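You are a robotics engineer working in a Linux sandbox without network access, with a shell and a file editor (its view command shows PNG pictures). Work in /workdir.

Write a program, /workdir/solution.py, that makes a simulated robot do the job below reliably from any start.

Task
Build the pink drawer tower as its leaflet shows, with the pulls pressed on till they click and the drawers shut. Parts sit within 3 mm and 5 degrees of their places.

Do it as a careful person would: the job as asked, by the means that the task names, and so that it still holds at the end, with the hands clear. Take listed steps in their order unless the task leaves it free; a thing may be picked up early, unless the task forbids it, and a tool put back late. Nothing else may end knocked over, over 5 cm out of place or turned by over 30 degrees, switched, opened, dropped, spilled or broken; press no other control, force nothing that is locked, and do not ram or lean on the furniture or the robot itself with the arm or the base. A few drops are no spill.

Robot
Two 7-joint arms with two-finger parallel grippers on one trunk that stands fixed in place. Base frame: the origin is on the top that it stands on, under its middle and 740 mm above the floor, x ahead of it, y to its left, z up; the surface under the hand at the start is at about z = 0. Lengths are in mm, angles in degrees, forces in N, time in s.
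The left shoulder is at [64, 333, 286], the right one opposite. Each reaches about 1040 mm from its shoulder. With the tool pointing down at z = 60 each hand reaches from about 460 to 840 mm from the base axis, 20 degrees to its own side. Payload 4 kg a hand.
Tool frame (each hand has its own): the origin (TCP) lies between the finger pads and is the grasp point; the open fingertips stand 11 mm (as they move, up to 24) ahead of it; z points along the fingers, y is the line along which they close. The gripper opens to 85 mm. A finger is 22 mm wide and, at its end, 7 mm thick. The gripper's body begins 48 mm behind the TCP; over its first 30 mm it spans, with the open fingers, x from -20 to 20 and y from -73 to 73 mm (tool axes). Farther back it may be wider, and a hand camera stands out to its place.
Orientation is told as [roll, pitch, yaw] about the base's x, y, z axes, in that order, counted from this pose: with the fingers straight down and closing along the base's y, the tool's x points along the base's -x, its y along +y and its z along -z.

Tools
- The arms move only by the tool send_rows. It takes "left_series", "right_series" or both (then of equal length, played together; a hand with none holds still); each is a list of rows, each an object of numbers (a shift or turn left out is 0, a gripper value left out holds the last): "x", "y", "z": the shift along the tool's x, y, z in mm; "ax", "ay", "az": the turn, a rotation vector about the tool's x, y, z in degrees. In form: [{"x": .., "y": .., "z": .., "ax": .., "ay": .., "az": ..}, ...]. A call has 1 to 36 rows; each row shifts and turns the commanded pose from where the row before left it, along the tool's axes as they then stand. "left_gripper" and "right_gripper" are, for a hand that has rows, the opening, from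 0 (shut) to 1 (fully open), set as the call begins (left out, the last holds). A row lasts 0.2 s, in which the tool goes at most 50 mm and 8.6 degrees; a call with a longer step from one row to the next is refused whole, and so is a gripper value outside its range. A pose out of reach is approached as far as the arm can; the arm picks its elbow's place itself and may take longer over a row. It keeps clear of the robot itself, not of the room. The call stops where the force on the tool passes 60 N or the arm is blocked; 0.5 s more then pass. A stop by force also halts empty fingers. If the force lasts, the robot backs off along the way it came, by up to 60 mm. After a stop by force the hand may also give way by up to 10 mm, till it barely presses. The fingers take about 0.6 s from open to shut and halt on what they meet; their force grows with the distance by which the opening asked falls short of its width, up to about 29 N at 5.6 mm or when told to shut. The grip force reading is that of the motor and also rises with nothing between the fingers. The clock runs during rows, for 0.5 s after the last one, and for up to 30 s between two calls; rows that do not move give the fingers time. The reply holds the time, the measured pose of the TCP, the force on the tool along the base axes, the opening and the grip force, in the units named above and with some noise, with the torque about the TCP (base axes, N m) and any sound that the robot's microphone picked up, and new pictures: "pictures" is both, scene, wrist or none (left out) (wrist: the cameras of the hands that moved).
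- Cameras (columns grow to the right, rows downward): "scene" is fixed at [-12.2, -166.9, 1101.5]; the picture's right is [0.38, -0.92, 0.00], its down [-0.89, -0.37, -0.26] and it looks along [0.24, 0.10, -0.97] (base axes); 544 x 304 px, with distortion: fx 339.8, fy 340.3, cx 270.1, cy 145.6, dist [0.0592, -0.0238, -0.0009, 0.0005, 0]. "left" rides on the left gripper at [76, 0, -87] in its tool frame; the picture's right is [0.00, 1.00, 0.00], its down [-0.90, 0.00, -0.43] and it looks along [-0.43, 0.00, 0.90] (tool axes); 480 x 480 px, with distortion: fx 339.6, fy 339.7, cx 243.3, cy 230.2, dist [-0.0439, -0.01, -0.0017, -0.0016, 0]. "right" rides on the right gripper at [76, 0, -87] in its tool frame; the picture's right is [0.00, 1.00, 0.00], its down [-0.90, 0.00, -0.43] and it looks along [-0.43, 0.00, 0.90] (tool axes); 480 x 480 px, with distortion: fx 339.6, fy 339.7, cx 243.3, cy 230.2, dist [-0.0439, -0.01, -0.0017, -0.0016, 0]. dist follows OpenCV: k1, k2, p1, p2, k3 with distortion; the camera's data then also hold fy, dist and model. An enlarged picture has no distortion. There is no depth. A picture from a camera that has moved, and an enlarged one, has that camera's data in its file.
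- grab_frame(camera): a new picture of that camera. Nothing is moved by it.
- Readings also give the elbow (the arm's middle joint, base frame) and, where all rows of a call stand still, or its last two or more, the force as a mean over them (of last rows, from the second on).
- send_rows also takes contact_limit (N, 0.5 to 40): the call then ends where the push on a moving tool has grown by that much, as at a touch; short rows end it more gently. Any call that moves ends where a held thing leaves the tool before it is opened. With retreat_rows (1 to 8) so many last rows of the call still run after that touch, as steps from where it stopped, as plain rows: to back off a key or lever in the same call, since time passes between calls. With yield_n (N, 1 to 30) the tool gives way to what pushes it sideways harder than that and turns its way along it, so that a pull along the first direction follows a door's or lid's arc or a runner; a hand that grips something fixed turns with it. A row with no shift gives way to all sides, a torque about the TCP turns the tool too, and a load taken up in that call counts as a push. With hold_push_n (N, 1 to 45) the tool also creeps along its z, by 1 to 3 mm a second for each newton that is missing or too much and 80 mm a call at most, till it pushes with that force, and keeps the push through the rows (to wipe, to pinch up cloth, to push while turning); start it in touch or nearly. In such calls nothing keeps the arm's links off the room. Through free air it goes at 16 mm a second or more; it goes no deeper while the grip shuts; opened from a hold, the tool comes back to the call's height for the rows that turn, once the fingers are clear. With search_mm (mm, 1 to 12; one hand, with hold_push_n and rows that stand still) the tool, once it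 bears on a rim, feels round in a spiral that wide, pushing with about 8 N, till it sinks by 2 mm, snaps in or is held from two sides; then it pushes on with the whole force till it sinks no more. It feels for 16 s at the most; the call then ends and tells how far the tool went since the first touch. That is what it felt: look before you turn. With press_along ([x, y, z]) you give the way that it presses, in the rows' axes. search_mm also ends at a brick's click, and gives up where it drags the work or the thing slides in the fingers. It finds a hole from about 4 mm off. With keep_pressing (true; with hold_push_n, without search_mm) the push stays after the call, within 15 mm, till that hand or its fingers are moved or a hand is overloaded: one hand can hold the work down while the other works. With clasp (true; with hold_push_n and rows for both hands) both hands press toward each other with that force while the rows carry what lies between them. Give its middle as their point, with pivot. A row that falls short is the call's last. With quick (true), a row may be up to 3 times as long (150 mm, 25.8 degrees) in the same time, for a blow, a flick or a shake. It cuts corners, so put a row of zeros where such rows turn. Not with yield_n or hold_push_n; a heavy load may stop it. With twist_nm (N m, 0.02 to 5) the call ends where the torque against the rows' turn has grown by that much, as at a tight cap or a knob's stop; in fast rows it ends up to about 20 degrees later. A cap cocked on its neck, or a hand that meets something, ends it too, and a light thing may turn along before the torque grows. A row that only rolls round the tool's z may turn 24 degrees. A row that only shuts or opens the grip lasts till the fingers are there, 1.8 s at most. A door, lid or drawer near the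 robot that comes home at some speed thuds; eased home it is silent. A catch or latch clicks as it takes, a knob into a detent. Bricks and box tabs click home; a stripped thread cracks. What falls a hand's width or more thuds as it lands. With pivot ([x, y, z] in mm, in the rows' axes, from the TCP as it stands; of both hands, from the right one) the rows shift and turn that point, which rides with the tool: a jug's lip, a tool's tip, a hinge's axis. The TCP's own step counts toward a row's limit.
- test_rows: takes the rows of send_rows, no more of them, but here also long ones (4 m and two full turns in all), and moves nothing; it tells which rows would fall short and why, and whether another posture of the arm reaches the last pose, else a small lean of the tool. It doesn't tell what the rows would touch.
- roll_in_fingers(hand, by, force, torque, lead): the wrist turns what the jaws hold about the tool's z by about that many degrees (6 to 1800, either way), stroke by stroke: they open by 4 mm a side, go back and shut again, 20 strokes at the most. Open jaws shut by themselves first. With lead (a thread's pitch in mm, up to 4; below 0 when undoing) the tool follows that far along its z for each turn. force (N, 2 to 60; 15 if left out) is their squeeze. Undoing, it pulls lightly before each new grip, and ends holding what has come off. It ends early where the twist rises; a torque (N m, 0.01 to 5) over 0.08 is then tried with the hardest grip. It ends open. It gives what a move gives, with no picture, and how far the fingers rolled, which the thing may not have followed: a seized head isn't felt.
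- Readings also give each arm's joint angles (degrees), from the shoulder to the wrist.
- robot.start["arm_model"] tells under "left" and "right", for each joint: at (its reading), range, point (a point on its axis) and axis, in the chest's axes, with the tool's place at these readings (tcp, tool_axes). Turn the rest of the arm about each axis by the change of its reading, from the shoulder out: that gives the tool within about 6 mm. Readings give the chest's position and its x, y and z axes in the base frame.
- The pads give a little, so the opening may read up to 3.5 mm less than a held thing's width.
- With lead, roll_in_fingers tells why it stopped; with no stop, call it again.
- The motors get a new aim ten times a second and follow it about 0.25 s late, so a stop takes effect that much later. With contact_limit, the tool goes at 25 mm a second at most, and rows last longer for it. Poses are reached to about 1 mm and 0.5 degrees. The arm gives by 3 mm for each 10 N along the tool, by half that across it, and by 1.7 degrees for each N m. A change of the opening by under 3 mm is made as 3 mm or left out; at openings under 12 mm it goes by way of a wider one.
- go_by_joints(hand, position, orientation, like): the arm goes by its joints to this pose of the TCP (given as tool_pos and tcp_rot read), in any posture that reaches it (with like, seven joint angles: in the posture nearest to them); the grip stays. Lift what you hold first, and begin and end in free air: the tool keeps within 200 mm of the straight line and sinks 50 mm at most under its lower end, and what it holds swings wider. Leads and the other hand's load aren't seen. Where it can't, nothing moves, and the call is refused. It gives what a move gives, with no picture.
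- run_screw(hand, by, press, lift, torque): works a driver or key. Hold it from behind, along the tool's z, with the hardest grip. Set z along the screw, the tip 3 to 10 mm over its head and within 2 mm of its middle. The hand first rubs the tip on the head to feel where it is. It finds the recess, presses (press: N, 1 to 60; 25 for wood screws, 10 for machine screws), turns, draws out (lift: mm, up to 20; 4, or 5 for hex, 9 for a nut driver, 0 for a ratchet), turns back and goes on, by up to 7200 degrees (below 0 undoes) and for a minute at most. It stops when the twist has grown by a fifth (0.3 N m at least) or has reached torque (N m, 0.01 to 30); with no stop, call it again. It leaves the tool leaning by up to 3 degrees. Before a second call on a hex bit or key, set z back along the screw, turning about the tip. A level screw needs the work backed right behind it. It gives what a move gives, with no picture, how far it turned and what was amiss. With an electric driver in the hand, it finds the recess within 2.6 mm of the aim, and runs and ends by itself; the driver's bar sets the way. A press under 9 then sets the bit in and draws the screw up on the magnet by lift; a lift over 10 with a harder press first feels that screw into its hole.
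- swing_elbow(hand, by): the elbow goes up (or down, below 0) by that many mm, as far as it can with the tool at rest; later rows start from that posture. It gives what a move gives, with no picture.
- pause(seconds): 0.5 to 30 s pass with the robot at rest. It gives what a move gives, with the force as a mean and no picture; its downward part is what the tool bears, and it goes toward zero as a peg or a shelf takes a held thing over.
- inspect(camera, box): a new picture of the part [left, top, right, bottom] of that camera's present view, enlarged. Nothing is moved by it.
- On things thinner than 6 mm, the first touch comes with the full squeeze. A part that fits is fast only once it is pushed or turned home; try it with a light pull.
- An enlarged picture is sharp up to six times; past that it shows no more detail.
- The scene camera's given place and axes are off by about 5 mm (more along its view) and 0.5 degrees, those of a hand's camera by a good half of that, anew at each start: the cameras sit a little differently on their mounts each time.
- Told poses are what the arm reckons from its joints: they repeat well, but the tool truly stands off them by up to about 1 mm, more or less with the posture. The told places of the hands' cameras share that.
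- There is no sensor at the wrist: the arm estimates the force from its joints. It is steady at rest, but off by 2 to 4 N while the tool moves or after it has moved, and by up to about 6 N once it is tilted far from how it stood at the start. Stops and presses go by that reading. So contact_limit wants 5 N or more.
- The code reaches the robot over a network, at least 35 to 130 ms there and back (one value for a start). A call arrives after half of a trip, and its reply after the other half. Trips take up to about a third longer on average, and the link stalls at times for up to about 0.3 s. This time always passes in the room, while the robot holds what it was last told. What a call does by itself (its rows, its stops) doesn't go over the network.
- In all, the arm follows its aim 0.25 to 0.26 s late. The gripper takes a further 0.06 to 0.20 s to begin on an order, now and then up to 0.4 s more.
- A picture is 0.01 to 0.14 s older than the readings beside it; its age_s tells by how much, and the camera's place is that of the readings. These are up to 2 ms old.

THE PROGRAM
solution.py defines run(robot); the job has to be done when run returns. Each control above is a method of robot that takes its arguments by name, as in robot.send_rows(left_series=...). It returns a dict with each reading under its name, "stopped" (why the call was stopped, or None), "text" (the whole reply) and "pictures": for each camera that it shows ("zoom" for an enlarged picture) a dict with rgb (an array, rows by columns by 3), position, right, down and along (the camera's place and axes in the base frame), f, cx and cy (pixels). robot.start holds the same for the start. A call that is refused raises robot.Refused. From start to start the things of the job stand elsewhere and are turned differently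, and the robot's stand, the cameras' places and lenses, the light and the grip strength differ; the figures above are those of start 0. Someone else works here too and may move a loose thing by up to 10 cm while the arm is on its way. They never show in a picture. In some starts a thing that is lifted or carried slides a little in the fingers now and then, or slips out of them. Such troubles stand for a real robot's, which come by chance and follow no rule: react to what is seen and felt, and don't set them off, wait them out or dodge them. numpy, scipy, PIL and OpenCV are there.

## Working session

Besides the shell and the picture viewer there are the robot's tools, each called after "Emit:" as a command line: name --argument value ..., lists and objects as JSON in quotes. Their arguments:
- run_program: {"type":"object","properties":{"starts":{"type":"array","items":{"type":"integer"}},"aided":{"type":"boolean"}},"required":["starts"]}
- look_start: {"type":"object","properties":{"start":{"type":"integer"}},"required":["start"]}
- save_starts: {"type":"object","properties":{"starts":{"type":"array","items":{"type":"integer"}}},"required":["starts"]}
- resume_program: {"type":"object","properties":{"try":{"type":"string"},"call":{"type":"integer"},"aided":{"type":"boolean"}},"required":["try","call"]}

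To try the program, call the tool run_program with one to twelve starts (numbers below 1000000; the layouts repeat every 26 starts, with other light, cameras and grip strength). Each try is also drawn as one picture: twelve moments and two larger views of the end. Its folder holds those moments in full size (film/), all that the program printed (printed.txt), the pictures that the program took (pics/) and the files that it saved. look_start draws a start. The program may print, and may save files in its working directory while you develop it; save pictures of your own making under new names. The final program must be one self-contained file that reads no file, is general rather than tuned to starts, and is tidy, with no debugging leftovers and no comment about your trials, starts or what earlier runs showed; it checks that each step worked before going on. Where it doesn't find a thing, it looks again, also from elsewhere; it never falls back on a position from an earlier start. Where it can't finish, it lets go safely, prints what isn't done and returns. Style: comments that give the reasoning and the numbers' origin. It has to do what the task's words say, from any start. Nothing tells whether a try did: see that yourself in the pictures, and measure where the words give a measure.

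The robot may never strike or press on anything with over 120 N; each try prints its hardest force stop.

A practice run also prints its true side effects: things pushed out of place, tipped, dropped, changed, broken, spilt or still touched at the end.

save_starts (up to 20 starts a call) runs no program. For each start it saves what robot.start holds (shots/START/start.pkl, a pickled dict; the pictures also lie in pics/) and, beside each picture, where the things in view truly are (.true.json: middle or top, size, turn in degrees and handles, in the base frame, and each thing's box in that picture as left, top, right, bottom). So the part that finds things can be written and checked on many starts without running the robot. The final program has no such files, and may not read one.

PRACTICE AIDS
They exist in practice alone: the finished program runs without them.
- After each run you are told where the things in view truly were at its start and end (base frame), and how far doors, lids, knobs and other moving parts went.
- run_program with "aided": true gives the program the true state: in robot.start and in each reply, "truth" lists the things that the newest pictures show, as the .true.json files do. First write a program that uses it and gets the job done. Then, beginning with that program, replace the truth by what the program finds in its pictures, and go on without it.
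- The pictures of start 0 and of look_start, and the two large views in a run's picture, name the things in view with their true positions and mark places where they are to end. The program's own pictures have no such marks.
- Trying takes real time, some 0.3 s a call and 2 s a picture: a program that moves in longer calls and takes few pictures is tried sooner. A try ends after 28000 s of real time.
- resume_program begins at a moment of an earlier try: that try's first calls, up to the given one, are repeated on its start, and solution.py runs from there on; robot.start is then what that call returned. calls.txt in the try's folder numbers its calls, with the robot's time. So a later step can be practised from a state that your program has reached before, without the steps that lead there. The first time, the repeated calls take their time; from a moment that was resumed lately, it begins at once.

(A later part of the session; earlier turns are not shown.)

```bash
cd /workdir && cat src/55_grips.py src/80_job.py
```

```text
# ------------------------------------------------------------------ choosing a grip

# Where a part can be pinched: a frame whose y is the closing line, the half sizes of what lies between the pads,
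# and a bonus for holding it near its middle.
PINCHES = dict(
    base=[(flat(0, 54.5, 13), (11, 1.5, 5), 0)],
    wall=[(flat(0, 0, 17, 90), (19, 6, 17), 0)],
    drawer=[(flat(0, -52.6, 22), (11, 1.4, 8), 0), (flat(0, 52.6, 22), (11, 1.4, 8), -0.1), (flat(0, 0, 18, 90), (19, 38, 12), 0)]
    + [(flat(k * 36.6, y, 22, 90), (11, 1.4, 8), -0.2) for k in (-1, 1) for y in (-18, 18)],
    divider=[(flat(0, 0, 17), (15, 1.5, 8), 0)],
    shelf=[(flat(k * 37.75, 0, 4, 90), (15, 13.25, 4), 0) for k in (-1, 1)]
    + [(flat(0, -46.25, 4), (11, 9.75, 4), -0.2), (flat(0, 44.25, 4), (11, 11.75, 4), -0.3)],
    top=[(flat(0, -4.5, 11), (11, 9.2, 5), 0), (flat(0, 21.2, 11), (11, 34.8, 5), -0.1),
         (flat(0, -49.2, 11), (15, 6.8, 5), -0.4)],
    pull=[(flat(0, -1, 5.25, 90), (6.5, 13, 5.25), 0), (flat(0, -5, 5.25), (5, 10.5, 5.25), -0.2)],
    cup=[(flat(0, 0, 36, yaw), (2, 21, 12), 0) for yaw in range(0, 180, 30)])

# Poorer pinches for parts that have fallen over: a frame and half sizes as above, and the spots (x, z) in that frame to which
# a corner of the pads may reach. Those that close along a part's length let the hand turn it upright; the others only move it.
MAKESHIFTS = dict(
    wall=[(flat(0, y, 41), (1, 3, 6.5), (-4.5, 4.5), (3, 5, 7, 9)) for y in (-PEG_Y, PEG_Y)]
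    + [(shift(z=17) @ turn(X, 90), (6, 17, 19), (-4, 4), (-11, 11))],
    divider=[(flat(0, 0, 12.5, 90), (1.3, 34.5, 8.5), (-0.4, 0.4), (-11, 5, 7, 11)),
             (shift(z=12.5) @ turn(X, 90), (15, 12.5, 1.3), (-11, 11), (-0.4, 0.4))],
    drawer=[(shift(z=15) @ turn(X, 90), (38, 15, 54), (-24, 24), (-40, 40))],
    cup=[(flat(0, 0, 24, 90), (2, 21, 24), (-14, -8, 8, 14), (-12, -6, 0, 6, 12))])


def opening_for(width):
    """5 mm of air on either side; under 12 mm the fingers would first swing wider."""
    return float(np.clip(width + 10, 14, 85))


@functools.cache
def finger_points(opening):
    boxes = finger_boxes(opening)
    slim = boxes[:, 1, 2] > tip_ahead(opening) - 20
    return np.vstack([skin(boxes[slim], 4), skin(boxes[~slim], 9)])


WRIST_POINTS = skin(WRIST_BOXES, 16)


@dataclasses.dataclass
class Grips:
    """Tool poses in a part's frame, each with the width gripped and a cost that grows as the pads' area shrinks."""
    poses: np.ndarray
    widths: np.ndarray
    costs: np.ndarray

    @staticmethod
    def of(rows):
        return Grips(*map(np.array, zip(*rows)))


def face_points(half_x, half_z):
    return np.stack(np.meshgrid(np.linspace(-half_x, half_x, 21), [0], np.linspace(-half_z, half_z, 21)), -1).reshape(-1, 3)


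def proper_grips(kind):
    """The pads lie flat whichever way the tool leans about the closing line."""
    for frame, (half_x, half_y, half_z), bonus in PINCHES[kind]:
        face, full = face_points(half_x, half_z), min(1, 11 / half_x) * min(1, 9 / half_z)
        offsets = dict(pull=np.arange(-12, 13, 2), cup=[0]).get(kind, [0, 11 - half_x, half_x - 11] if half_x > 11 else [0])
        for lean, side, offset in itertools.product(np.arange(0, 360, 7.5), (0, 180), offsets):
            tool = turn(Y, lean) @ DOWN @ turn(Z, side) @ shift(offset)
            local = apply(inv(tool), face)
            depths = local[abs(local[:, 0]) <= 11, 2]
            for tip in np.arange(min(depths.max(), depths.min() + 20), depths.min() + 3.5, -max(0.8, half_z / 8)):
                share = np.sum(depths <= tip) / len(face) / full
                if share > 0.22:
                    cost = 0.01 * abs(offset) - bonus - np.log(min(share, 1))
                    yield frame @ tool @ shift(z=tip - tip_ahead(2 * half_y)), 2 * half_y, cost


def makeshift_grips(kind):
    for frame, (half_x, half_y, half_z), xs, zs in MAKESHIFTS.get(kind, []):
        for lean, side, edge, x, z in itertools.product(np.arange(0, 360, 7.5), (0, 180), (-11, 11), xs, zs):
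            tip = shift(x, 0, z) @ turn(Y, lean) @ DOWN @ turn(Z, side) @ shift(edge)
            local = apply(inv(tip), face_points(half_x, half_z))
            area = 4 * half_x * half_z * np.mean((abs(local[:, 0]) <= 11) & (abs(local[:, 2] + 15) <= 15))
            if area > 2.5:
                yield frame @ tip @ shift(z=-tip_ahead(2 * half_y)), 2 * half_y, 3 + 0.5 * np.log(200 / area)


@functools.cache
def grips_of(kind, makeshift=False):
    return Grips.of([*proper_grips(kind), *(makeshift_grips(kind) if makeshift else ())])


def rough_grips(part):
    """Grips across a small part's outline, however it lies; it may turn in them, so they only serve to get it into the open."""
    hull = apply(part.pose, part.shape.hull)
    for yaw, pitch, cant in itertools.product(range(0, 360, 15), (0, -20, 20, -42, 42), (0, -15, 15)):
        tool = shift(*hull.mean(0)) @ tool_at(yaw, pitch) @ turn(X, cant)
        local = apply(inv(tool), hull)
        width, middle = 2.0 * round(np.ptp(local[:, 1]) / 2), (local[:, 1].min() + local[:, 1].max()) / 2
        for offset, tip in itertools.product((0, -5, 5, -9, 9), (6, 4, 2, 0)):
            cost = 3 + (abs(offset) - tip + width) / 10
            yield inv(part.pose) @ tool @ shift(offset, middle, tip - tip_ahead(width)), width, cost


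def lean_of(tools):
    return np.degrees(np.arccos(np.clip(-tools[..., 2, 2], -1, 1)))


def drawn_back(tools):
    """The tool poses 25 mm back along the way that fingers come to a part: from above, but parallel to their pads."""
    across, out = tools[..., :3, 1], tools.copy()
    out[..., :3, 3] += 25 * unit(Z - across * across[..., 2:])
    return out


def room_costs(world, part, pose, grips, widths):
    """How well a hand can come to a part at some pose with each grip.
    Infinite where it would come within 1.5 mm of something; less room than 4, 10 or 25 mm costs a little."""
    tools, around = pose @ grips, world.terrain(pose[:3, 3], 330, 1.0, [part])
    cost, back = np.where(lean_of(tools) < 61, (lean_of(tools) / 35) ** 2, np.inf), drawn_back(tools)
    ways = unit((back - tools)[:, :3, 3])
    _, firsts, groups = np.unique(np.c_[widths, np.round(12 * ways)], axis=0, return_index=True, return_inverse=True)
    for group, first in enumerate(firsts):
        shut, apart = finger_points(widths[first]), finger_points(opening_for(widths[first]))
        tips = shut[shut[:, 2] > shut[:, 2].max() - 1]
        # The part itself is mapped as the fingers meet it, and raised out of the map's floor.
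        slope = np.degrees(np.arccos(min(1, ways[first, 2])))
        level = shift(z=400) @ turn(unit(np.cross(ways[first], Z)), slope) @ shift(*-pose[:3, 3])
        itself = Terrain([(level @ pose, part.shape.boxes)], (0, 0), 150, 1.0)
        tests = [(around, tools, tips, 1.5, 0.8, np.inf), (itself, level @ tools, apart, 1.5, 0.8, np.inf),
                 (around, tools, apart, 1.5, 0.8, np.inf), (around, tools, shut, 1.5, 0.8, np.inf),
                 (around, tools, WRIST_POINTS, 8, 6, np.inf), (around, tools, WRIST_POINTS, 25, 20, 0.4),
                 (around, tools, apart, 4, 0.8, 0.4), (around, tools, apart, 10, 0.8, 0.15)]
        if ways[first, 2] < 0.995:
            tests += [(around, back, apart, 1.5, 0.8, np.inf), (around, back, WRIST_POINTS, 8, 6, np.inf)]
        for terrain, poses, points, margin, air, fine in tests:
            open_ones = np.flatnonzero((groups.ravel() == group) & np.isfinite(cost))
            for some in np.array_split(open_ones, len(open_ones) // 300 + 1):
                cost[some] += np.where(terrain.headroom(poses[some], points, margin) < air, fine, 0)
    return cost


def reach_cost(world, arm, tools):
    """Infinite for poses out of the arm's reach, there or 50 mm higher; being near a joint's end costs a little."""
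    rounded = np.round(tools.reshape(-1, 16) / ([0.01, 0.01, 0.01, 12] * 4))  # poses within 12 mm are worked out only once
    _, first, back = np.unique(rounded, axis=0, return_index=True, return_inverse=True)
    room = np.minimum(*(world.reach(arm, shift(z=z) @ tools[first])[1] for z in (0, 50)))[back.ravel()]
    return np.where(room > 4, 0.8 * np.maximum(1 - room / 20, 0) ** 2, np.inf)


def grip_costs(world, part, pose, grips, fit=True):
    """For each arm and each grip: the cost of holding the part at this pose. Only the grips that are `fit` are tried."""
    costs = np.full((2, len(grips.poses)), np.inf)
    some = np.flatnonzero(fit & (lean_of(pose @ grips.poses) < 61))
    room = room_costs(world, part, pose, grips.poses[some], grips.widths[some])
    some, room = some[np.isfinite(room)], room[np.isfinite(room)]
    if len(some):
        costs[:, some] = [room + reach_cost(world, arm, pose @ grips.poses[some]) for arm in world.rig.arms]
    return costs


class Seat:
    """Where a part is to go: `place` in the frame of the part `host`, or on the table if that is None.
    It meets its guides `entry` mm above, and belongs to a `step` of the leaflet."""

    def __init__(self, place, host=None, entry=0.0, step=None):
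        self.place, self.host, self.entry, self.step = place, host, entry, step

    @property
    def goal(self):
        return self.host.pose @ self.place if self.host else self.place

    def miss(self, pose):
        """The shift and the turn by which a pose is off."""
        return six_of(inv(self.goal) @ pose)


@dataclasses.dataclass
class Plan:
    """Which arm takes which part by which grip (the tool's pose on the part), and to which seat."""
    arm: Arm
    part: Part
    grip: np.ndarray
    width: float
    seat: Seat
    cost: float


def plan_move(world, part, grips, seats, stops=(), shunned=()):
    """The first move on a part's best way to one of the seats, or None. On the way it may be laid down at up to three
    of the stops and be taken anew. Grips like those of the `shunned` plans cost more."""
    fit = bool(stops) | np.any([lean_of(seat.goal @ grips.poses) < 61 for seat in seats], axis=0)
    here = grip_costs(world, part, part.pose, grips, fit) + grips.costs
    if np.isinf(here).all():
        return None
    for old in (plan for plan in shunned if plan.part is part):
        alike = (np.einsum('nij,ij->n', grips.poses[:, :3, :3], old.grip[:3, :3]) > 2.8) & (grips.widths == old.width)
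        here[world.rig.arms.index(old.arm)] += 1.5 * alike
    fit = bool(stops) | np.isfinite(here).any(0)
    # A poor grip counts twice at a seat, where the part has to keep its place in the fingers.
    ends = ways = [(seat, grip_costs(world, part, seat.goal, grips, fit) + grips.costs * (grips.costs > 2)) for seat in seats]
    halts = [(stop, grip_costs(world, part, stop.goal, grips)) for stop in stops]
    for _ in range(3):
        onward = np.min([costs for _, costs in ways], axis=0) + grips.costs
        ways = ends + [(stop, costs + 2 + (costs + onward).min()) for stop, costs in halts]
    seat, total = min(((seat, here + costs) for seat, costs in ways), key=lambda way: way[1].min())
    if np.isinf(total).all():
        return None
    side, k = np.unravel_index(total.argmin(), total.shape)
    return Plan(world.rig.arms[side], part, grips.poses[k], grips.widths[k], seat, total.min())


# ------------------------------------------------------------------ the job

# The leaflet's steps after the base.
STEPS = ['wall', 'wall', 'drawer', 'pull', 'divider', 'shelf'] * 2 + ['wall', 'wall', 'drawer', 'pull', 'divider', 'top', 'cup']


class Job:
    TRIES = 20

    def __init__(self, robot):
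        self.rig = Rig(robot)
        self.world = World(self.rig)
        self.pilot = Pilot(self.world)
        self.scout = Scout(self.pilot)
        self.watch = Watch(self.scout)
        self.hands = Hands(self.watch)
        self.tried = [[] for _ in STEPS]  # the plans for each step, one entry for each go

    def seats(self, step):
        """The seat of a step's part, once for each way round in which it fits."""
        tower, kind = self.world.tower, STEPS[step]
        floor = 9 + 42 * (step // 6)  # the base is 9 mm thick, a wall 34 mm high and a shelf 8 mm thick
        host = [p for p in tower if p.kind == 'drawer'][-1] if kind in ('pull', 'divider') else tower[0]
        place, entry, turns = dict(
            wall=(shift(PEG_X * (2 * (step % 2) - 1), 0, floor), 7, (0, 180)),
            drawer=(shift(0, -1, floor), 34, [0]),
            pull=(shift(0, -60, 14), 8.5, [0]),
            divider=(shift(0, 0, 4), 26, (0, 180)),
            shelf=(shift(0, 0, floor + 34), 15, [0]),
            top=(shift(0, 0, floor + 34), 15, [0]),
            cup=(shift(0, 22, floor - 3), 11, range(0, 360, 60)))[kind]
        return [Seat(place @ turn(Z, yaw), host, entry, step) for yaw in turns]

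    @staticmethod
    def stops(spot, rests):
        return [Seat(flat(*spot, 0, yaw) @ rest) for rest in rests for yaw in range(0, 360, 60)]

    def ways(self, part, seats, shunned):
        """Plans for a part, or None, by ever more roundabout ways: straight to its seat, by way of a stop,
        with a poor grip and a stop at which it is set upright, or just into the open as it lies."""
        world, kind = self.world, part.kind
        yield plan_move(world, part, grips_of(kind), seats, (), shunned)
        spots = list(itertools.islice(world.free_spots(part), 3))
        for spot in spots[:2]:
            yield plan_move(world, part, grips_of(kind), seats, self.stops(spot, STOPS[kind]), shunned)
        rests = STOPS[kind] + [lying(kind, turn(*way)) for way in HALFWAYS.get(kind, [])]
        if part.lies(ALL_RESTS):
            rests.append(as_it_lies(part))
        for spot in spots:
            yield plan_move(world, part, grips_of(kind, makeshift=True), seats, self.stops(spot, rests), shunned)
        grips = Grips.of(rough_grips(part)) if kind == 'pull' else grips_of(kind, makeshift=True)
        for spot in spots:
            yield plan_move(world, part, grips, self.stops(spot, [as_it_lies(part)]), (), shunned)

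    def best_plan(self, parts, seats, shunned):
        """The cheapest plan for any of the parts, or None. Roundabout ways take long to plan, so a fair plan ends the search."""
        best, ways = None, [self.ways(part, seats, shunned) for part in parts]
        for effort in range(9):
            for plan in filter(None, (next(way, None) for way in ways)):
                best = plan if best is None or plan.cost < best.cost else best
                if best.cost < 2:
                    return best
            if best and (best.cost < 5 or effort):
                return best
        return None

    def choose(self, kind, seats, shunned):
        """A plan for one of the loose parts of a kind. One that has fallen may lie in the way, or against the tower,
        so it goes first; those before the tower's front go next, to make room there."""
        world, base = self.world, self.world.tower[0]

        def at_tower(part):
            return np.all(abs(apply(inv(base.pose) @ part.pose, part.shape.hull)[:, :2]) < (56, 80), axis=1).any()

        parts = sorted((p for p in world.loose if p.kind == kind), key=lambda p: norm(p.middle - apply(base.pose, [0, -70, 0])))
        urgent = [p for p in parts if not p.lies(RESTS) or at_tower(p)]
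        for cells, group in itertools.product(range(4), (urgent, [p for p in parts if p not in urgent])):
            with world.relief.shaved(group, cells):
                plan = self.best_plan(group, seats, shunned)
            if plan:
                return plan
        for part in parts:  # it may have been seen wrongly
            part.lost = not self.watch.study(part)
        raise Setback(f'no {kind} can be brought to its place')

    def recover(self):
        """Gets the hands into free air, finds again what is lost and looks the tower over."""
        world = self.world
        for arm in self.rig.arms:
            self.pilot.rise(arm)
        near = [arm for arm in self.rig.arms if norm((arm.aim - world.tower[0].pose)[:2, 3]) < 130]
        if world.tower[0].lost:
            self.watch.refind_tower()
        self.find_lost()
        if near:
            self.watch.audit(near[0])

    def find_lost(self):
        for part in self.world.parts:
            if part.lost and not any(self.watch.refind(part) for _ in range(2)):
                raise Impasse(f'a {part.kind} is nowhere to be seen')

    def persist(self, action, *arguments):
        """Does something over again till it works."""
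        for tries in range(self.TRIES):
            try:
                if tries:
                    self.recover()
                return action(*arguments)
            except Setback as setback:
                log('SETBACK', setback)  # dev
                reason = setback
        raise Impasse(reason)

    def lay_aside(self, arm):
        """Lays the held part down in a way in which it rests, or else as it is turned now."""
        world, part, grip = self.world, arm.held, inv(arm.grasp)
        part.pose = arm.pose @ arm.grasp
        spots = list(itertools.islice(world.free_spots(part), 4))
        for rests in (STOPS[part.kind], [as_it_lies(part)]):
            stops = [stop for spot in spots for stop in self.stops(spot, rests)]
            tools = np.array([stop.goal @ grip for stop in stops]).reshape(-1, 4, 4)
            costs = reach_cost(world, arm, tools) + (lean_of(tools) / 35) ** 2
            for k in np.argsort(costs)[:12]:
                terrain = world.terrain(tools[k, :3, 3], 330, 1.0)
                wrist = terrain.headroom(tools[k], WRIST_POINTS, 8)
                fingers = terrain.headroom(tools[k], finger_points(arm.width), 4)
                if costs[k] < 5 and wrist > 6 and fingers > -4:
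                    with contextlib.suppress(NoWay):
                        return self.hands.lay(arm, stops[k])
        raise Setback(f'there is no room to lay the {part.kind} down')

    def open_steps(self):
        return sorted(set(range(len(STEPS))) - {part.seat.step for part in self.world.tower[1:]})

    def install(self):
        """Builds in the part of the first step that is open. One that is still in the hand gets up to three goes at its seat."""
        hands, step = self.hands, self.open_steps()[0]
        tried, seats = self.tried[step], self.seats(step)
        plan = tried[-1] if tried else None
        if plan and plan.seat.host and plan.arm.held is plan.part and sum(p is plan for p in tried) < 3:
            tried.append(plan)
        else:
            plan = None
            for arm in self.rig.arms:
                if arm.held:
                    self.lay_aside(arm)
        while not (plan and plan.seat.host):
            if len(tried) > 2 * self.TRIES or any(p.lost for p in self.world.parts):
                raise Setback(f'the {STEPS[step]} does not stay as it is laid down')
            plan = self.choose(STEPS[step], seats, tried)
            log('PLAN', plan.part.kind, np.round(plan.part.middle), plan.arm.name, 'width', plan.width, 'cost', round(plan.cost, 2), 'leans',  # dev
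                round(lean_of(plan.part.pose @ plan.grip)), round(lean_of(plan.seat.goal @ plan.grip)), '' if plan.seat.host else f'STOP at {np.round(six_of(plan.seat.goal))}')  # dev
            tried.append(plan)
            hands.take(plan)
            mishap(self, plan)  # dev
            if plan.seat.host is None:
                hands.lay(plan.arm, plan.seat)
        hands.put(plan.arm, plan.seat, PECKS[:4 * sum(p is plan for p in tried) - 2])
        if plan.part.kind == 'pull' and 'snap' not in self.rig.heard:
            hands.press(plan.part, plan.seat)
        self.watch.check(plan.arm, plan.part, plan.seat)
        self.world.tower[1:] = sorted(self.world.tower[1:] + [plan.part], key=lambda part: part.seat.step)
        if plan.part.kind == 'divider':  # the last look at this storey from above
            self.watch.audit(plan.arm)

    def shut(self, level, look):
        """Sees to it that a drawer is in as far as it goes. One that rides on the stop is first pushed off it from behind."""
        drawer, pull = ([p for p in self.world.tower if p.kind == kind][level] for kind in ('drawer', 'pull'))
        for _ in range(5):
            if look:
                self.watch.face(drawer)
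            miss = drawer.seat.miss(drawer.pose)
            out, tilt = -miss[1], miss[3]
            log('    drawer', level, 'is out by', round(out, 2), 'tilt', round(tilt, 1))  # dev
            if tilt > 3:
                self.hands.push(drawer.pose @ flat(0, 54, 15, 180), 5)
            elif out > (2.3 if look else 1.5):  # from the front the measure is a millimetre less sure than from above
                try:
                    self.hands.push(pull.pose @ shift(0, pull.shape.bounds[0, 1], 5), out + 0.7)
                except NoWay:  # the tower's front may face the robot's mast; the task allows 3 mm
                    if out < 3:
                        return
                    raise
            else:
                return
            look = True
        raise Setback('a drawer does not shut')

    def prepare(self):
        """Finds the kit. The base, on which all else depends, and the small pulls get a close look."""
        world = self.world
        self.scout.survey()
        hands = np.mean([arm.chain.shoulder * [0, 1, 0] + 400 * X for arm in self.rig.arms], axis=0)
        while self.scout.missing():  # the search for a lost part also finds one that has fallen over
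            kind = self.scout.missing()[0]
            part = Part(kind, shift(*hands) @ RESTS[kind][0])
            part.lost = True
            world.parts.append(part)
            self.find_lost()
            world.relief.clear_under(part)
        world.tower = [p for p in world.parts if p.kind == 'base']
        for part in [p for p in world.parts if p.kind in ('base', 'pull')]:
            self.persist(self.watch.study, part)

    def build(self):
        """Follows the leaflet. A knock may take a wall off and so open a step again, but not without end."""
        for _ in range(2 * len(STEPS)):
            checkpoint(self)  # dev
            if not self.open_steps():
                break
            step = self.open_steps()[0]
            if STEPS[step] in ('divider', 'shelf', 'top'):
                self.persist(self.shut, step // 6, False)
            self.persist(self.install)
        else:
            raise Impasse('the tower keeps coming apart')
        for level in (2, 1, 0):
            self.persist(self.shut, level, True)

    def undone(self):
        steps = self.open_steps() if self.world.tower else range(len(STEPS))
        return [f'{STEPS[step]} (step {step + 1})' for step in steps] + ['shutting the drawers']

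    def retire(self):
        """Lays down what is still held, on the spot if nowhere else, and parks the hands high over the table."""
        regardless = contextlib.suppress(Setback, self.rig.robot.Refused)
        for arm in self.rig.arms:
            for _ in range(3):
                with regardless:
                    self.pilot.rise(arm)
                    if arm.held:
                        self.lay_aside(arm)
            with regardless:
                if arm.held:
                    arm.slide(-arm.aim[2, 3] * Z, 5, contact_limit=TOUCH)
                    self.hands.release(arm)
        for arm in sorted(self.rig.arms, key=lambda arm: arm not in self.pilot.parked):
            with regardless:
                self.pilot.make_way(arm, [arm.aim])


def run(robot):
    job = Job(robot)
    try:
        job.prepare()
        job.build()
        print('The tower is built: all parts were seen in their seats, and the drawers are shut.')
    except Exception as trouble:  # whatever it is, the hands have to let go and get clear
        print(f'Given up, for {trouble}. Not done: {", ".join(job.undone())}.')
    job.retire()
```

```bash
cd /workdir && cat src/50_world.py src/60_travel.py
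```

```text
# ------------------------------------------------------------------ what stands where
# The hands come and go from above, so a map of heights tells all that they may meet.


class Relief:
    """How high things that are no parts may stand on each spot: the leaflets, the other kit, the room's walls.
    Wherever a picture saw the table or a part, its line of sight is free; what no line has passed counts as taken."""

    CORNER, CELLS, CELL, UNSEEN = np.array([-200.0, -1100.0]), (240, 440), 5.0, 2000.0
    LEVELS = (300, 245, 200, 165, 135, 110, 90, 72, 56, 42, 30, 20, 11, 0)

    def __init__(self, rig):
        self.heights = np.full(self.CELLS[::-1], self.UNSEEN, np.float32)
        self.measured = self.distances = None
        # The robot hides the table on its own side, where nothing else stands.
        y = [arm.chain.shoulder[1] for arm in rig.arms]
        self.clear(np.array([[x, side] for x in (-200, 120) for side in (min(y) - 100, max(y) + 100)]), 0)

    def cells(self, points):
        return (points[..., :2] - self.CORNER) / self.CELL

    def clear(self, outline, height):
        limit = np.full_like(self.heights, self.UNSEEN)
        fill(limit, self.cells(outline), height)
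        self.heights = np.minimum(self.heights, limit)

    def carve(self, picture, parts, doubt=1):
        """`doubt` is by how many pixels the camera's place may be off."""
        def solid(colour):
            return cv2.morphologyEx(np.uint8(picture.colour(colour) > 0.5), cv2.MORPH_CLOSE, disc(1))

        def covers(part, margin):
            mask, box = np.zeros(picture.rgb.shape[:2], np.uint8), part.shape.bounds + np.outer([-1, 1], [margin, margin, 0])
            local = apply(inv(picture.pose) @ part.pose, corners(box))
            if local[:, 2].min() > 10:
                fill(mask, picture.pixel(local), 1)
            return mask

        # The height at which each pixel's line of sight ends.
        ends = np.where(cv2.morphologyEx(solid('table'), cv2.MORPH_OPEN, disc(3)), 0, self.UNSEEN).astype(np.float32)
        for part in parts:
            layers = [(cv2.dilate(solid(part.shape.colour), disc(4)) & covers(part, 4), part.top - 2)]
            if part.kind in ('wall', 'divider'):  # their wooden racks are 12 mm high at most
                layers.append((cv2.dilate(solid('board'), disc(2)) & covers(part, 70 if part.kind == 'divider' else 25), 10))
            for mask, height in layers:
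                ends = np.where(mask, np.minimum(ends, height), ends).astype(np.float32)
        ends = cv2.dilate(ends, disc(doubt))
        for level in self.LEVELS:
            uv, weight = picture.ground(level, self.CORNER, self.CELLS, self.CELL)
            free = (weight > 0.005) & (cv2.remap(ends, uv, None, cv2.INTER_NEAREST) <= level)
            self.heights[free] = np.minimum(self.heights[free], level)
        # What is less than 100 mm wide is no wall of the room, and nothing on the table is taller than a leaflet.
        wide = cv2.morphologyEx(np.uint8(self.heights == self.UNSEEN), cv2.MORPH_OPEN, disc(50 / self.CELL))
        self.heights = np.where(wide, self.heights, np.minimum(self.heights, self.LEVELS[0]))

    def from_walls(self, points):
        """How far points are from the room's walls, the leaflets and what has not been seen."""
        if self.measured is not self.heights:
            self.measured, seen = self.heights, np.uint8(self.heights < self.UNSEEN)
            self.distances = self.CELL * cv2.distanceTransform(seen, cv2.DIST_L2, cv2.DIST_MASK_PRECISE)
        return sample(self.distances, self.cells(points))

    def covers(self, picture):
        """The pixels whose lines of sight may end on something that is no part."""
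        uv = np.stack(np.meshgrid(*(np.arange(2, n, 4) for n in picture.size)), -1)
        hit = np.any([sample(self.heights, self.cells(picture.on_level(uv, z))) > z + 10 for z in (0, 40, 90, 150)], axis=0)
        return cv2.resize(np.uint8(hit), tuple(picture.size), interpolation=cv2.INTER_NEAREST)

    def near_table(self, point):
        """Whether any table has been seen within 60 mm of the point."""
        col, row = np.int32(self.cells(point))
        return self.heights[row - 12:row + 13, col - 12:col + 13].min() == 0

    def clear_under(self, part, margin=4.0, height=0.0):
        box = part.shape.bounds + np.outer([-1, 1], [margin] * 3)
        self.clear(apply(part.pose, corners(box)), height)

    @contextlib.contextmanager
    def shaved(self, parts, cells):
        """The map errs on the safe side. For a while, so many cells are taken off all that it shows near these parts."""
        heights, near = self.heights, np.zeros(self.heights.shape, np.uint8)
        for part in parts if cells else ():
            fill(near, self.cells(circle(*part.middle[:2], part.shape.radius + 80)), 1)
            self.clear_under(part, 3 * cells, max(part.bottom, 0))
        self.heights = np.where(near, np.minimum(self.heights, cv2.erode(heights, disc(cells))), heights)
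        try:
            yield
        finally:
            self.heights = heights


class Terrain:
    """The heights of everything in a square, and how far points stand above them."""

    def __init__(self, solids, centre, half, cell, relief=None):
        self.corner, self.cell, self.maps = np.asarray(centre[:2], float) - half, cell, {}
        self.heights = np.zeros((int(2 * half / cell),) * 2, np.float32)
        boxes = [box for pose, boxes in solids for box in apply(pose, corners(boxes))]
        for box in sorted(boxes, key=lambda b: b[:, 2].max()):
            fill(self.heights, (box[:, :2] - self.corner) / cell, box[:, 2].max())
        if relief:
            to_relief = np.c_[np.eye(2) * cell, self.corner - relief.CORNER] / relief.CELL
            rest = cv2.morphologyEx(relief.heights, cv2.MORPH_CLOSE, np.ones((2, 2)))
            rest = cv2.warpAffine(rest, to_relief, self.heights.shape, flags=cv2.INTER_NEAREST | cv2.WARP_INVERSE_MAP,
                                  borderValue=relief.UNSEEN)
            self.heights = np.maximum(self.heights, rest)

    def headroom(self, poses, points, margin):
        """For each pose: how far its points stay above all that lies within `margin` of them sideways.
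        Below zero, that much of each thing's rim doesn't count."""
        if margin not in self.maps:
            self.maps[margin] = (cv2.dilate if margin >= 0 else cv2.erode)(self.heights, disc(abs(margin) / self.cell))
        poses = np.float32(poses).reshape(-1, 4, 4)
        x, y, z = np.moveaxis(poses[:, :3, :3] @ np.float32(points.T) + poses[:, :3, 3:], 1, 0)
        col, row = (np.clip(np.int32((v - np.float32(c)) / np.float32(self.cell) + 0.5), 0, len(self.heights) - 1)
                    for v, c in zip((x, y), self.corner))
        return (z - self.maps[margin][row, col]).min(1)


class World:
    """The parts, loose or built in, and all else that the hands must keep off."""

    def __init__(self, rig):
        self.rig, self.relief = rig, Relief(rig)
        self.parts, self.tower = [], []

    @property
    def loose(self):
        held = [arm.held for arm in self.rig.arms]
        return [p for p in self.parts if p not in self.tower and p not in held and not p.lost]

    def riders(self, part):
        """A part with all that is built into it."""
        return [part] + [rider for p in self.parts if p.seat and p.seat.host is part for rider in self.riders(p)]

    def built_in(self, part):
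        """The same without a part that has yet to pass its check."""
        return [p for p in self.riders(part) if p in self.tower]

    def move(self, part, pose):
        motion = pose @ inv(part.pose)
        for rider in self.riders(part):
            rider.pose = tidy(motion @ rider.pose)

    def known(self, skip=()):
        return [p for p in self.loose + self.tower if p not in skip]

    def solids(self, skip=()):
        return [p.solid for p in self.known(skip)]

    def elbow_room(self, arm, q):
        """The air between the arm and the room's walls; it is 65 mm thick up to the elbow and 50 mm at the wrist."""
        return (self.relief.from_walls(arm.chain.spine(q)[:, 8:32]) - np.interp(np.arange(24), [9, 15], [65, 50])).min(1)

    def reach(self, arm, poses):
        """Joint angles for the poses, and their slack; 2 mm of elbow room beyond the first 10 count as one degree."""
        q, slack = arm.chain.solve(poses)
        return q, np.minimum(slack, (self.elbow_room(arm, q) - 10) / 2)

    def free_spots(self, part):
        """Bare spots of the table on which to lay a part down: roomy, off the tower and within easy reach of both arms."""
        terrain = self.terrain(skip=[part])
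        room = terrain.cell * cv2.distanceTransform(np.uint8(terrain.heights < 12), cv2.DIST_L2, 5) - part.shape.radius
        bare = terrain.cell * cv2.distanceTransform(np.uint8(terrain.heights == 0), cv2.DIST_L2, 5) > part.shape.radius
        rows, cols = np.nonzero(bare & (room > 12))
        spots = np.c_[cols, rows] * terrain.cell + terrain.corner
        stretch = [abs(norm(spots - arm.chain.shoulder[:2]) - 470) for arm in self.rig.arms]
        worth = np.minimum(room[rows, cols], 70) - np.maximum(np.max(stretch, 0) - 150, 0) / 8 - np.min(stretch, 0) / 20
        fit = (spots[:, 0] > 170) & (norm(spots - self.tower[0].pose[:2, 3]) > 120 + part.shape.radius)
        while fit.any():
            best = spots[fit][worth[fit].argmax()]
            yield best
            fit &= norm(spots - best) > 120

    def terrain(self, centre=(400, 0), half=900.0, cell=4.0, skip=()):
        return Terrain(self.solids(skip) + [(np.eye(4), self.rig.trunk)], centre, half, cell, self.relief)

    def floor(self, part):
        """The height of what lies under a part's middle."""
        return float(self.terrain(part.middle, 3.0, 1.0, [part]).heights.max())


# ------------------------------------------------------------------ getting about


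class Pilot:
    """Moves the arms through free air."""

    # By how much a way may rise, and be drawn towards the middle of the arm's reach; the shorter detours come first.
    DETOURS = sorted(itertools.product((0, 30, 70, 120, 180, 250, 330, 420), (0, 70, 160, 300)), key=lambda d: d[0] + 0.6 * d[1])

    def __init__(self, world):
        self.world, self.rig, self.parked = world, world.rig, set()

    def unfold(self):
        """Draws each hand up and back along its own arm, where the way must be free, and sets its elbow upright."""
        for arm in self.rig.arms:
            bearing, radius, z = arm.chain.polar(arm.aim)
            arm.slide(25 * Z)
            arm.line(arm.chain.at_polar(arm.aim, bearing, min(radius, 330), 400))
        for arm in self.rig.arms:
            goal = arm.aim @ turn(Z, -arm.chain.handed * arm.chain.solve([arm.aim])[0][0, 6])
            self.take_posture(arm, goal, arm.chain.solve([goal])[0][0])
            self.parked.add(arm)

    def take_posture(self, arm, pose, q):
        angles = Rotation.from_matrix((pose @ DOWN)[:3, :3]).as_euler('xyz', degrees=True)
        with contextlib.suppress(self.rig.robot.Refused):
            self.rig.call('go_by_joints', hand=arm.name, position=pose[:3, 3].tolist(), orientation=angles.tolist(),
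                          like=q.tolist())
        arm.aim = arm.pose

    def clear(self, arm, terrain, poses, margin, air):
        """Whether the arm can go through the poses and keep so much air over all that is within `margin` of the hand."""
        q, room = self.world.reach(arm, poses)
        reached = room.min() > min(1, room[0] - 1) and np.all(abs(np.diff(q[:, 6])) < 60)
        return reached and terrain.headroom(poses, arm.points, margin).min() >= air

    def arch(self, arm, start, goal, terrain):
        """The lowest way between two poses that keeps well over everything: up, round the shoulder and down, if need be with
        the hand upright. A long way also keeps 70 mm over the table, for someone may have moved a part into it."""
        chain, points, clear = arm.chain, arm.points, functools.partial(self.clear, arm, terrain)
        snug = min(2, *terrain.headroom([start, goal], points, 4)) - 1
        straight = [start] + between(start, goal, 12, 5)
        if norm(rotvec(inv(start) @ goal)) < 25 and len(straight) < 16 and clear(straight, 8, arm.air - 7):
            return between(start, goal, 25, 7)
        polars = chain.polar(start), chain.polar(goal)
        upright = [flat(*pose[:3, 3], yaw_of(pose @ DOWN)) @ DOWN for pose in (start, goal)]
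        for margin, ends, (rise, draw) in itertools.product((24, 12, 4), ((start, goal), upright), self.DETOURS):
            least = [pose[2, 3] + max(0, 70 - apply(pose, points)[:, 2].min()) for pose in ends]
            a, b = (chain.at_polar(pose, bearing, radius + np.clip(380 - radius, -draw, draw), max(z, min(least) + rise))
                    for pose, (bearing, radius, _), z in zip(ends, polars, least))
            if terrain.headroom([a, b], points, margin).min() < arm.air or self.world.reach(arm, [a, b])[1].min() < 1:
                continue
            across = chain.swing(a, b, arm.joints[6])
            # Slanting legs begin with a lift, to come out from between the neighbours.
            up, down = (between(p, shift(z=min(40, (top - p)[2, 3])) @ p, 25, 7) for p, top in ((start, a), (goal, b)))
            up, down = up + between(up[-1], a, 25, 7), down + between(down[-1], b, 25, 7)
            if clear([a] + across, margin, arm.air) and clear([start] + up, 4, snug) and clear([goal] + down, 4, snug):
                return up + across + down[::-1] + [goal]
        return None

    def sidestep(self, arm, pose, terrain):
        """The shortest level way from a pose in a nook to one with room all round; just the pose if there is none."""
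        for margin, length, bearing in itertools.product((24, 12), (0, 30, 60, 100), range(0, 360, 30)):
            way = [pose] + between(pose, shift(*apply(turn(Z, bearing), length * X)) @ pose, 15, 7)
            if terrain.headroom(way[-1], arm.points, margin)[0] >= arm.air and self.clear(arm, terrain, way, 0, 8):
                return way
        return [pose]

    def route(self, arm, goal, terrain):
        """The poses of a way to the goal, or None."""
        path = self.arch(arm, arm.aim, goal, terrain)
        if path:
            return path
        out, back = (self.sidestep(arm, pose, terrain) for pose in (arm.aim, goal))
        path = self.arch(arm, out[-1], back[-1], terrain)
        return path and out[1:] + path + back[-2::-1]

    @staticmethod
    def gap(spines, others):
        """The air between two arms. Their feet can't give way, and are left to the map of heights."""
        return spatial.cKDTree(others[:, 8:].reshape(-1, 3)).query(spines[:, 8:].reshape(-1, 3))[0].min() - 110

    def make_way(self, arm, poses):
        """Parks the other arm high, near its own shoulder and as far as may be from these poses of `arm`."""
        other = self.rig.other(arm)
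        spines, here = arm.chain.spine(arm.chain.solve(poses)[0]), arm.chain.spine(arm.joints)
        air, least = (self.gap(s, other.chain.spine(other.joints)) for s in (spines, here))
        if other in self.parked and air > 50:
            return
        terrain, side = self.world.terrain(), np.sign(other.chain.shoulder[1])
        spots = np.array([other.chain.at_polar(tool_at(side * bearing + 180 + roll, 0), side * bearing, radius, z)
                          for bearing in range(-50, 110, 10) for radius, z in ((290, 420), (380, 420), (380, 560))
                          for roll in (-90, 0, 90)])
        q, room = self.world.reach(other, spots)
        gaps = np.array([self.gap(spines, spine[None]) for spine in other.chain.spine(q)])
        better = gaps > (air + 5 if other in self.parked else min(air, 20) - 5)
        fit = better & (room > 10) & (terrain.headroom(spots, other.points, 24) > 30)
        for k in [k for k in np.argsort(0.1 * abs(q - other.joints).max(1) - np.minimum(gaps, 220)) if fit[k]][:12]:
            path = self.route(other, spots[k], terrain)
            if path and self.gap(other.chain.spine(other.chain.solve(path)[0]), here) > min(least - 10, 0):
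                self.follow(other, path)
                self.parked.add(other)
                air = gaps[k]
                break
        if air < -15:  # the links are slimmer than reckoned, and the arms keep clear of each other by themselves
            raise NoWay('the other arm has nowhere to go')

    def safe_run(self, arm, postures, poses):
        """For each posture: through how many poses the elbow stays high and off the walls, and the joints off their ends."""
        q = arm.chain.track(postures, poses).reshape(-1, 7)
        least = min(14, self.world.elbow_room(arm, arm.joints)[0] - 2)
        sideways = abs(np.sin(np.radians(q[:, 1])) * np.sin(np.radians(q[:, 2])))
        safe = (self.world.elbow_room(arm, q) > least) & (arm.chain.slack(q) > 1) & (sideways < 0.3)
        return np.cumprod(safe.reshape(-1, len(poses)), axis=1).sum(1)

    def follow(self, arm, path, beyond=()):
        """Goes along a path, and on the way sets the elbow anew before it drifts too far.
        The last posture also serves for the poses `beyond`."""
        poses, fresh = path + list(beyond), False
        while poses:
            run = self.safe_run(arm, arm.joints, poses)[0]
            if run < min(len(poses), 6) and not fresh:
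                postures = arm.chain.postures(arm.aim)
                postures = postures[self.world.elbow_room(arm, postures) > 14]
                runs, fresh = self.safe_run(arm, postures, poses) if len(postures) else [0], True
                if max(runs) > run:
                    self.take_posture(arm, arm.aim, postures[np.argmax(runs)])
                continue
            ahead = len(poses) - len(beyond)
            if ahead == 0 and (run == len(poses) or fresh):
                break
            if run == 0:
                raise NoWay(f'the {arm.name} elbow has no room')
            leg = poses[:min(ahead, run if run == len(poses) else max(1, run - 2))]
            stopped = arm.send(leg) or not arm.arrived and arm.send([arm.aim] * 4)
            if stopped:
                raise Setback(f'the {arm.name} arm was stopped: {stopped}')
            if not arm.arrived:
                arm.aim = arm.pose
                raise NoWay(f'the {arm.name} arm fell short')
            poses, fresh = poses[len(leg):], False

    def go(self, arm, goal, then=None):
        """Takes the arm to a pose in free air, from which it may go straight on to the pose `then`."""
        path = self.route(arm, goal, self.world.terrain())
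        if path is None:
            raise NoWay(f'no way for the {arm.name} arm')
        beyond = [] if then is None else between(goal, then, norm((then - goal)[:3, 3]) / 2.5 + 1, 180)
        self.make_way(arm, [arm.aim] + path + beyond)
        self.parked.discard(arm)
        self.follow(arm, path, beyond)

    def above(self, arm, pose, least=25.0):
        """The pose raised till the hand and its load are in free air."""
        terrain = self.world.terrain(pose[:3, 3], 360, 2.0)
        rises = [max(least, arm.air + 1 - terrain.headroom(pose, arm.points, margin)[0]) for margin in (12, 6, 2)]
        return shift(z=next((r for r in rises if r < 140), 70)) @ pose

    def rise(self, arm):
        """Lifts a hand into free air from wherever it has come to stand."""
        arm.aim = arm.pose
        if self.world.terrain(arm.aim[:3, 3], 360, 2.0).headroom(arm.aim, arm.points, 6)[0] < arm.air:
            arm.line(self.above(arm, arm.aim, 10), 8)

    def view(self, arms, target, distance, unlike=(), slant=0.0, toward=(0, 0, 0)):
        """Takes a hand camera to where it sees the target clear of the fingers, from about `distance`, and `slant` degrees
        off the vertical, if it can be `toward` some side. The hand is turned otherwise than in the poses `unlike`."""
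        terrain, choices = self.world.terrain(), []
        tools = np.array([tool_at(heading, pitch) for heading in range(0, 360, 20) for pitch in (-20, -8, 2, 14, 32, 50)])
        for arm in arms:
            sight = tools[:, :3, :3] @ arm.camera[:3, :3] @ unit([0, -0.2, 1])
            cost = 2.5 * (np.arccos(np.clip(-sight[:, 2], -1, 1)) - np.radians(slant)) ** 2
            cost += (lean_of(tools) / 60) ** 2 - 6 * sight @ toward
            for pose in unlike:
                cost += np.maximum(tools[:, :3, 0] @ pose[:3, 0] + 0.4, 0) ** 2
            for stretch in (1, 1.25, 1.55, 0.85):
                poses = tools.copy()
                poses[:, :3, 3] = target - stretch * distance * sight - tools[:, :3, :3] @ arm.camera[:3, 3]
                q, room = self.world.reach(arm, poses)
                total = cost + 3 * abs(np.log(stretch)) + abs(q - arm.joints).max(1) / 500 + np.maximum(1 - room / 25, 0)
                total += 0.4 * (terrain.headroom(poses, arm.points, 24) < 20) + 0.3 * (arm in self.parked)
                fit = (room > 6) & (sight[:, 2] < -0.7) & (terrain.headroom(poses, arm.points, 12) > arm.air)
                choices += [(c, arm, pose) for c, pose in zip(total[fit], poses[fit])]
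        for _, arm, pose in sorted(choices, key=lambda c: c[0])[:8]:
            with contextlib.suppress(NoWay):
                self.go(arm, pose)
                return arm
        return None
```

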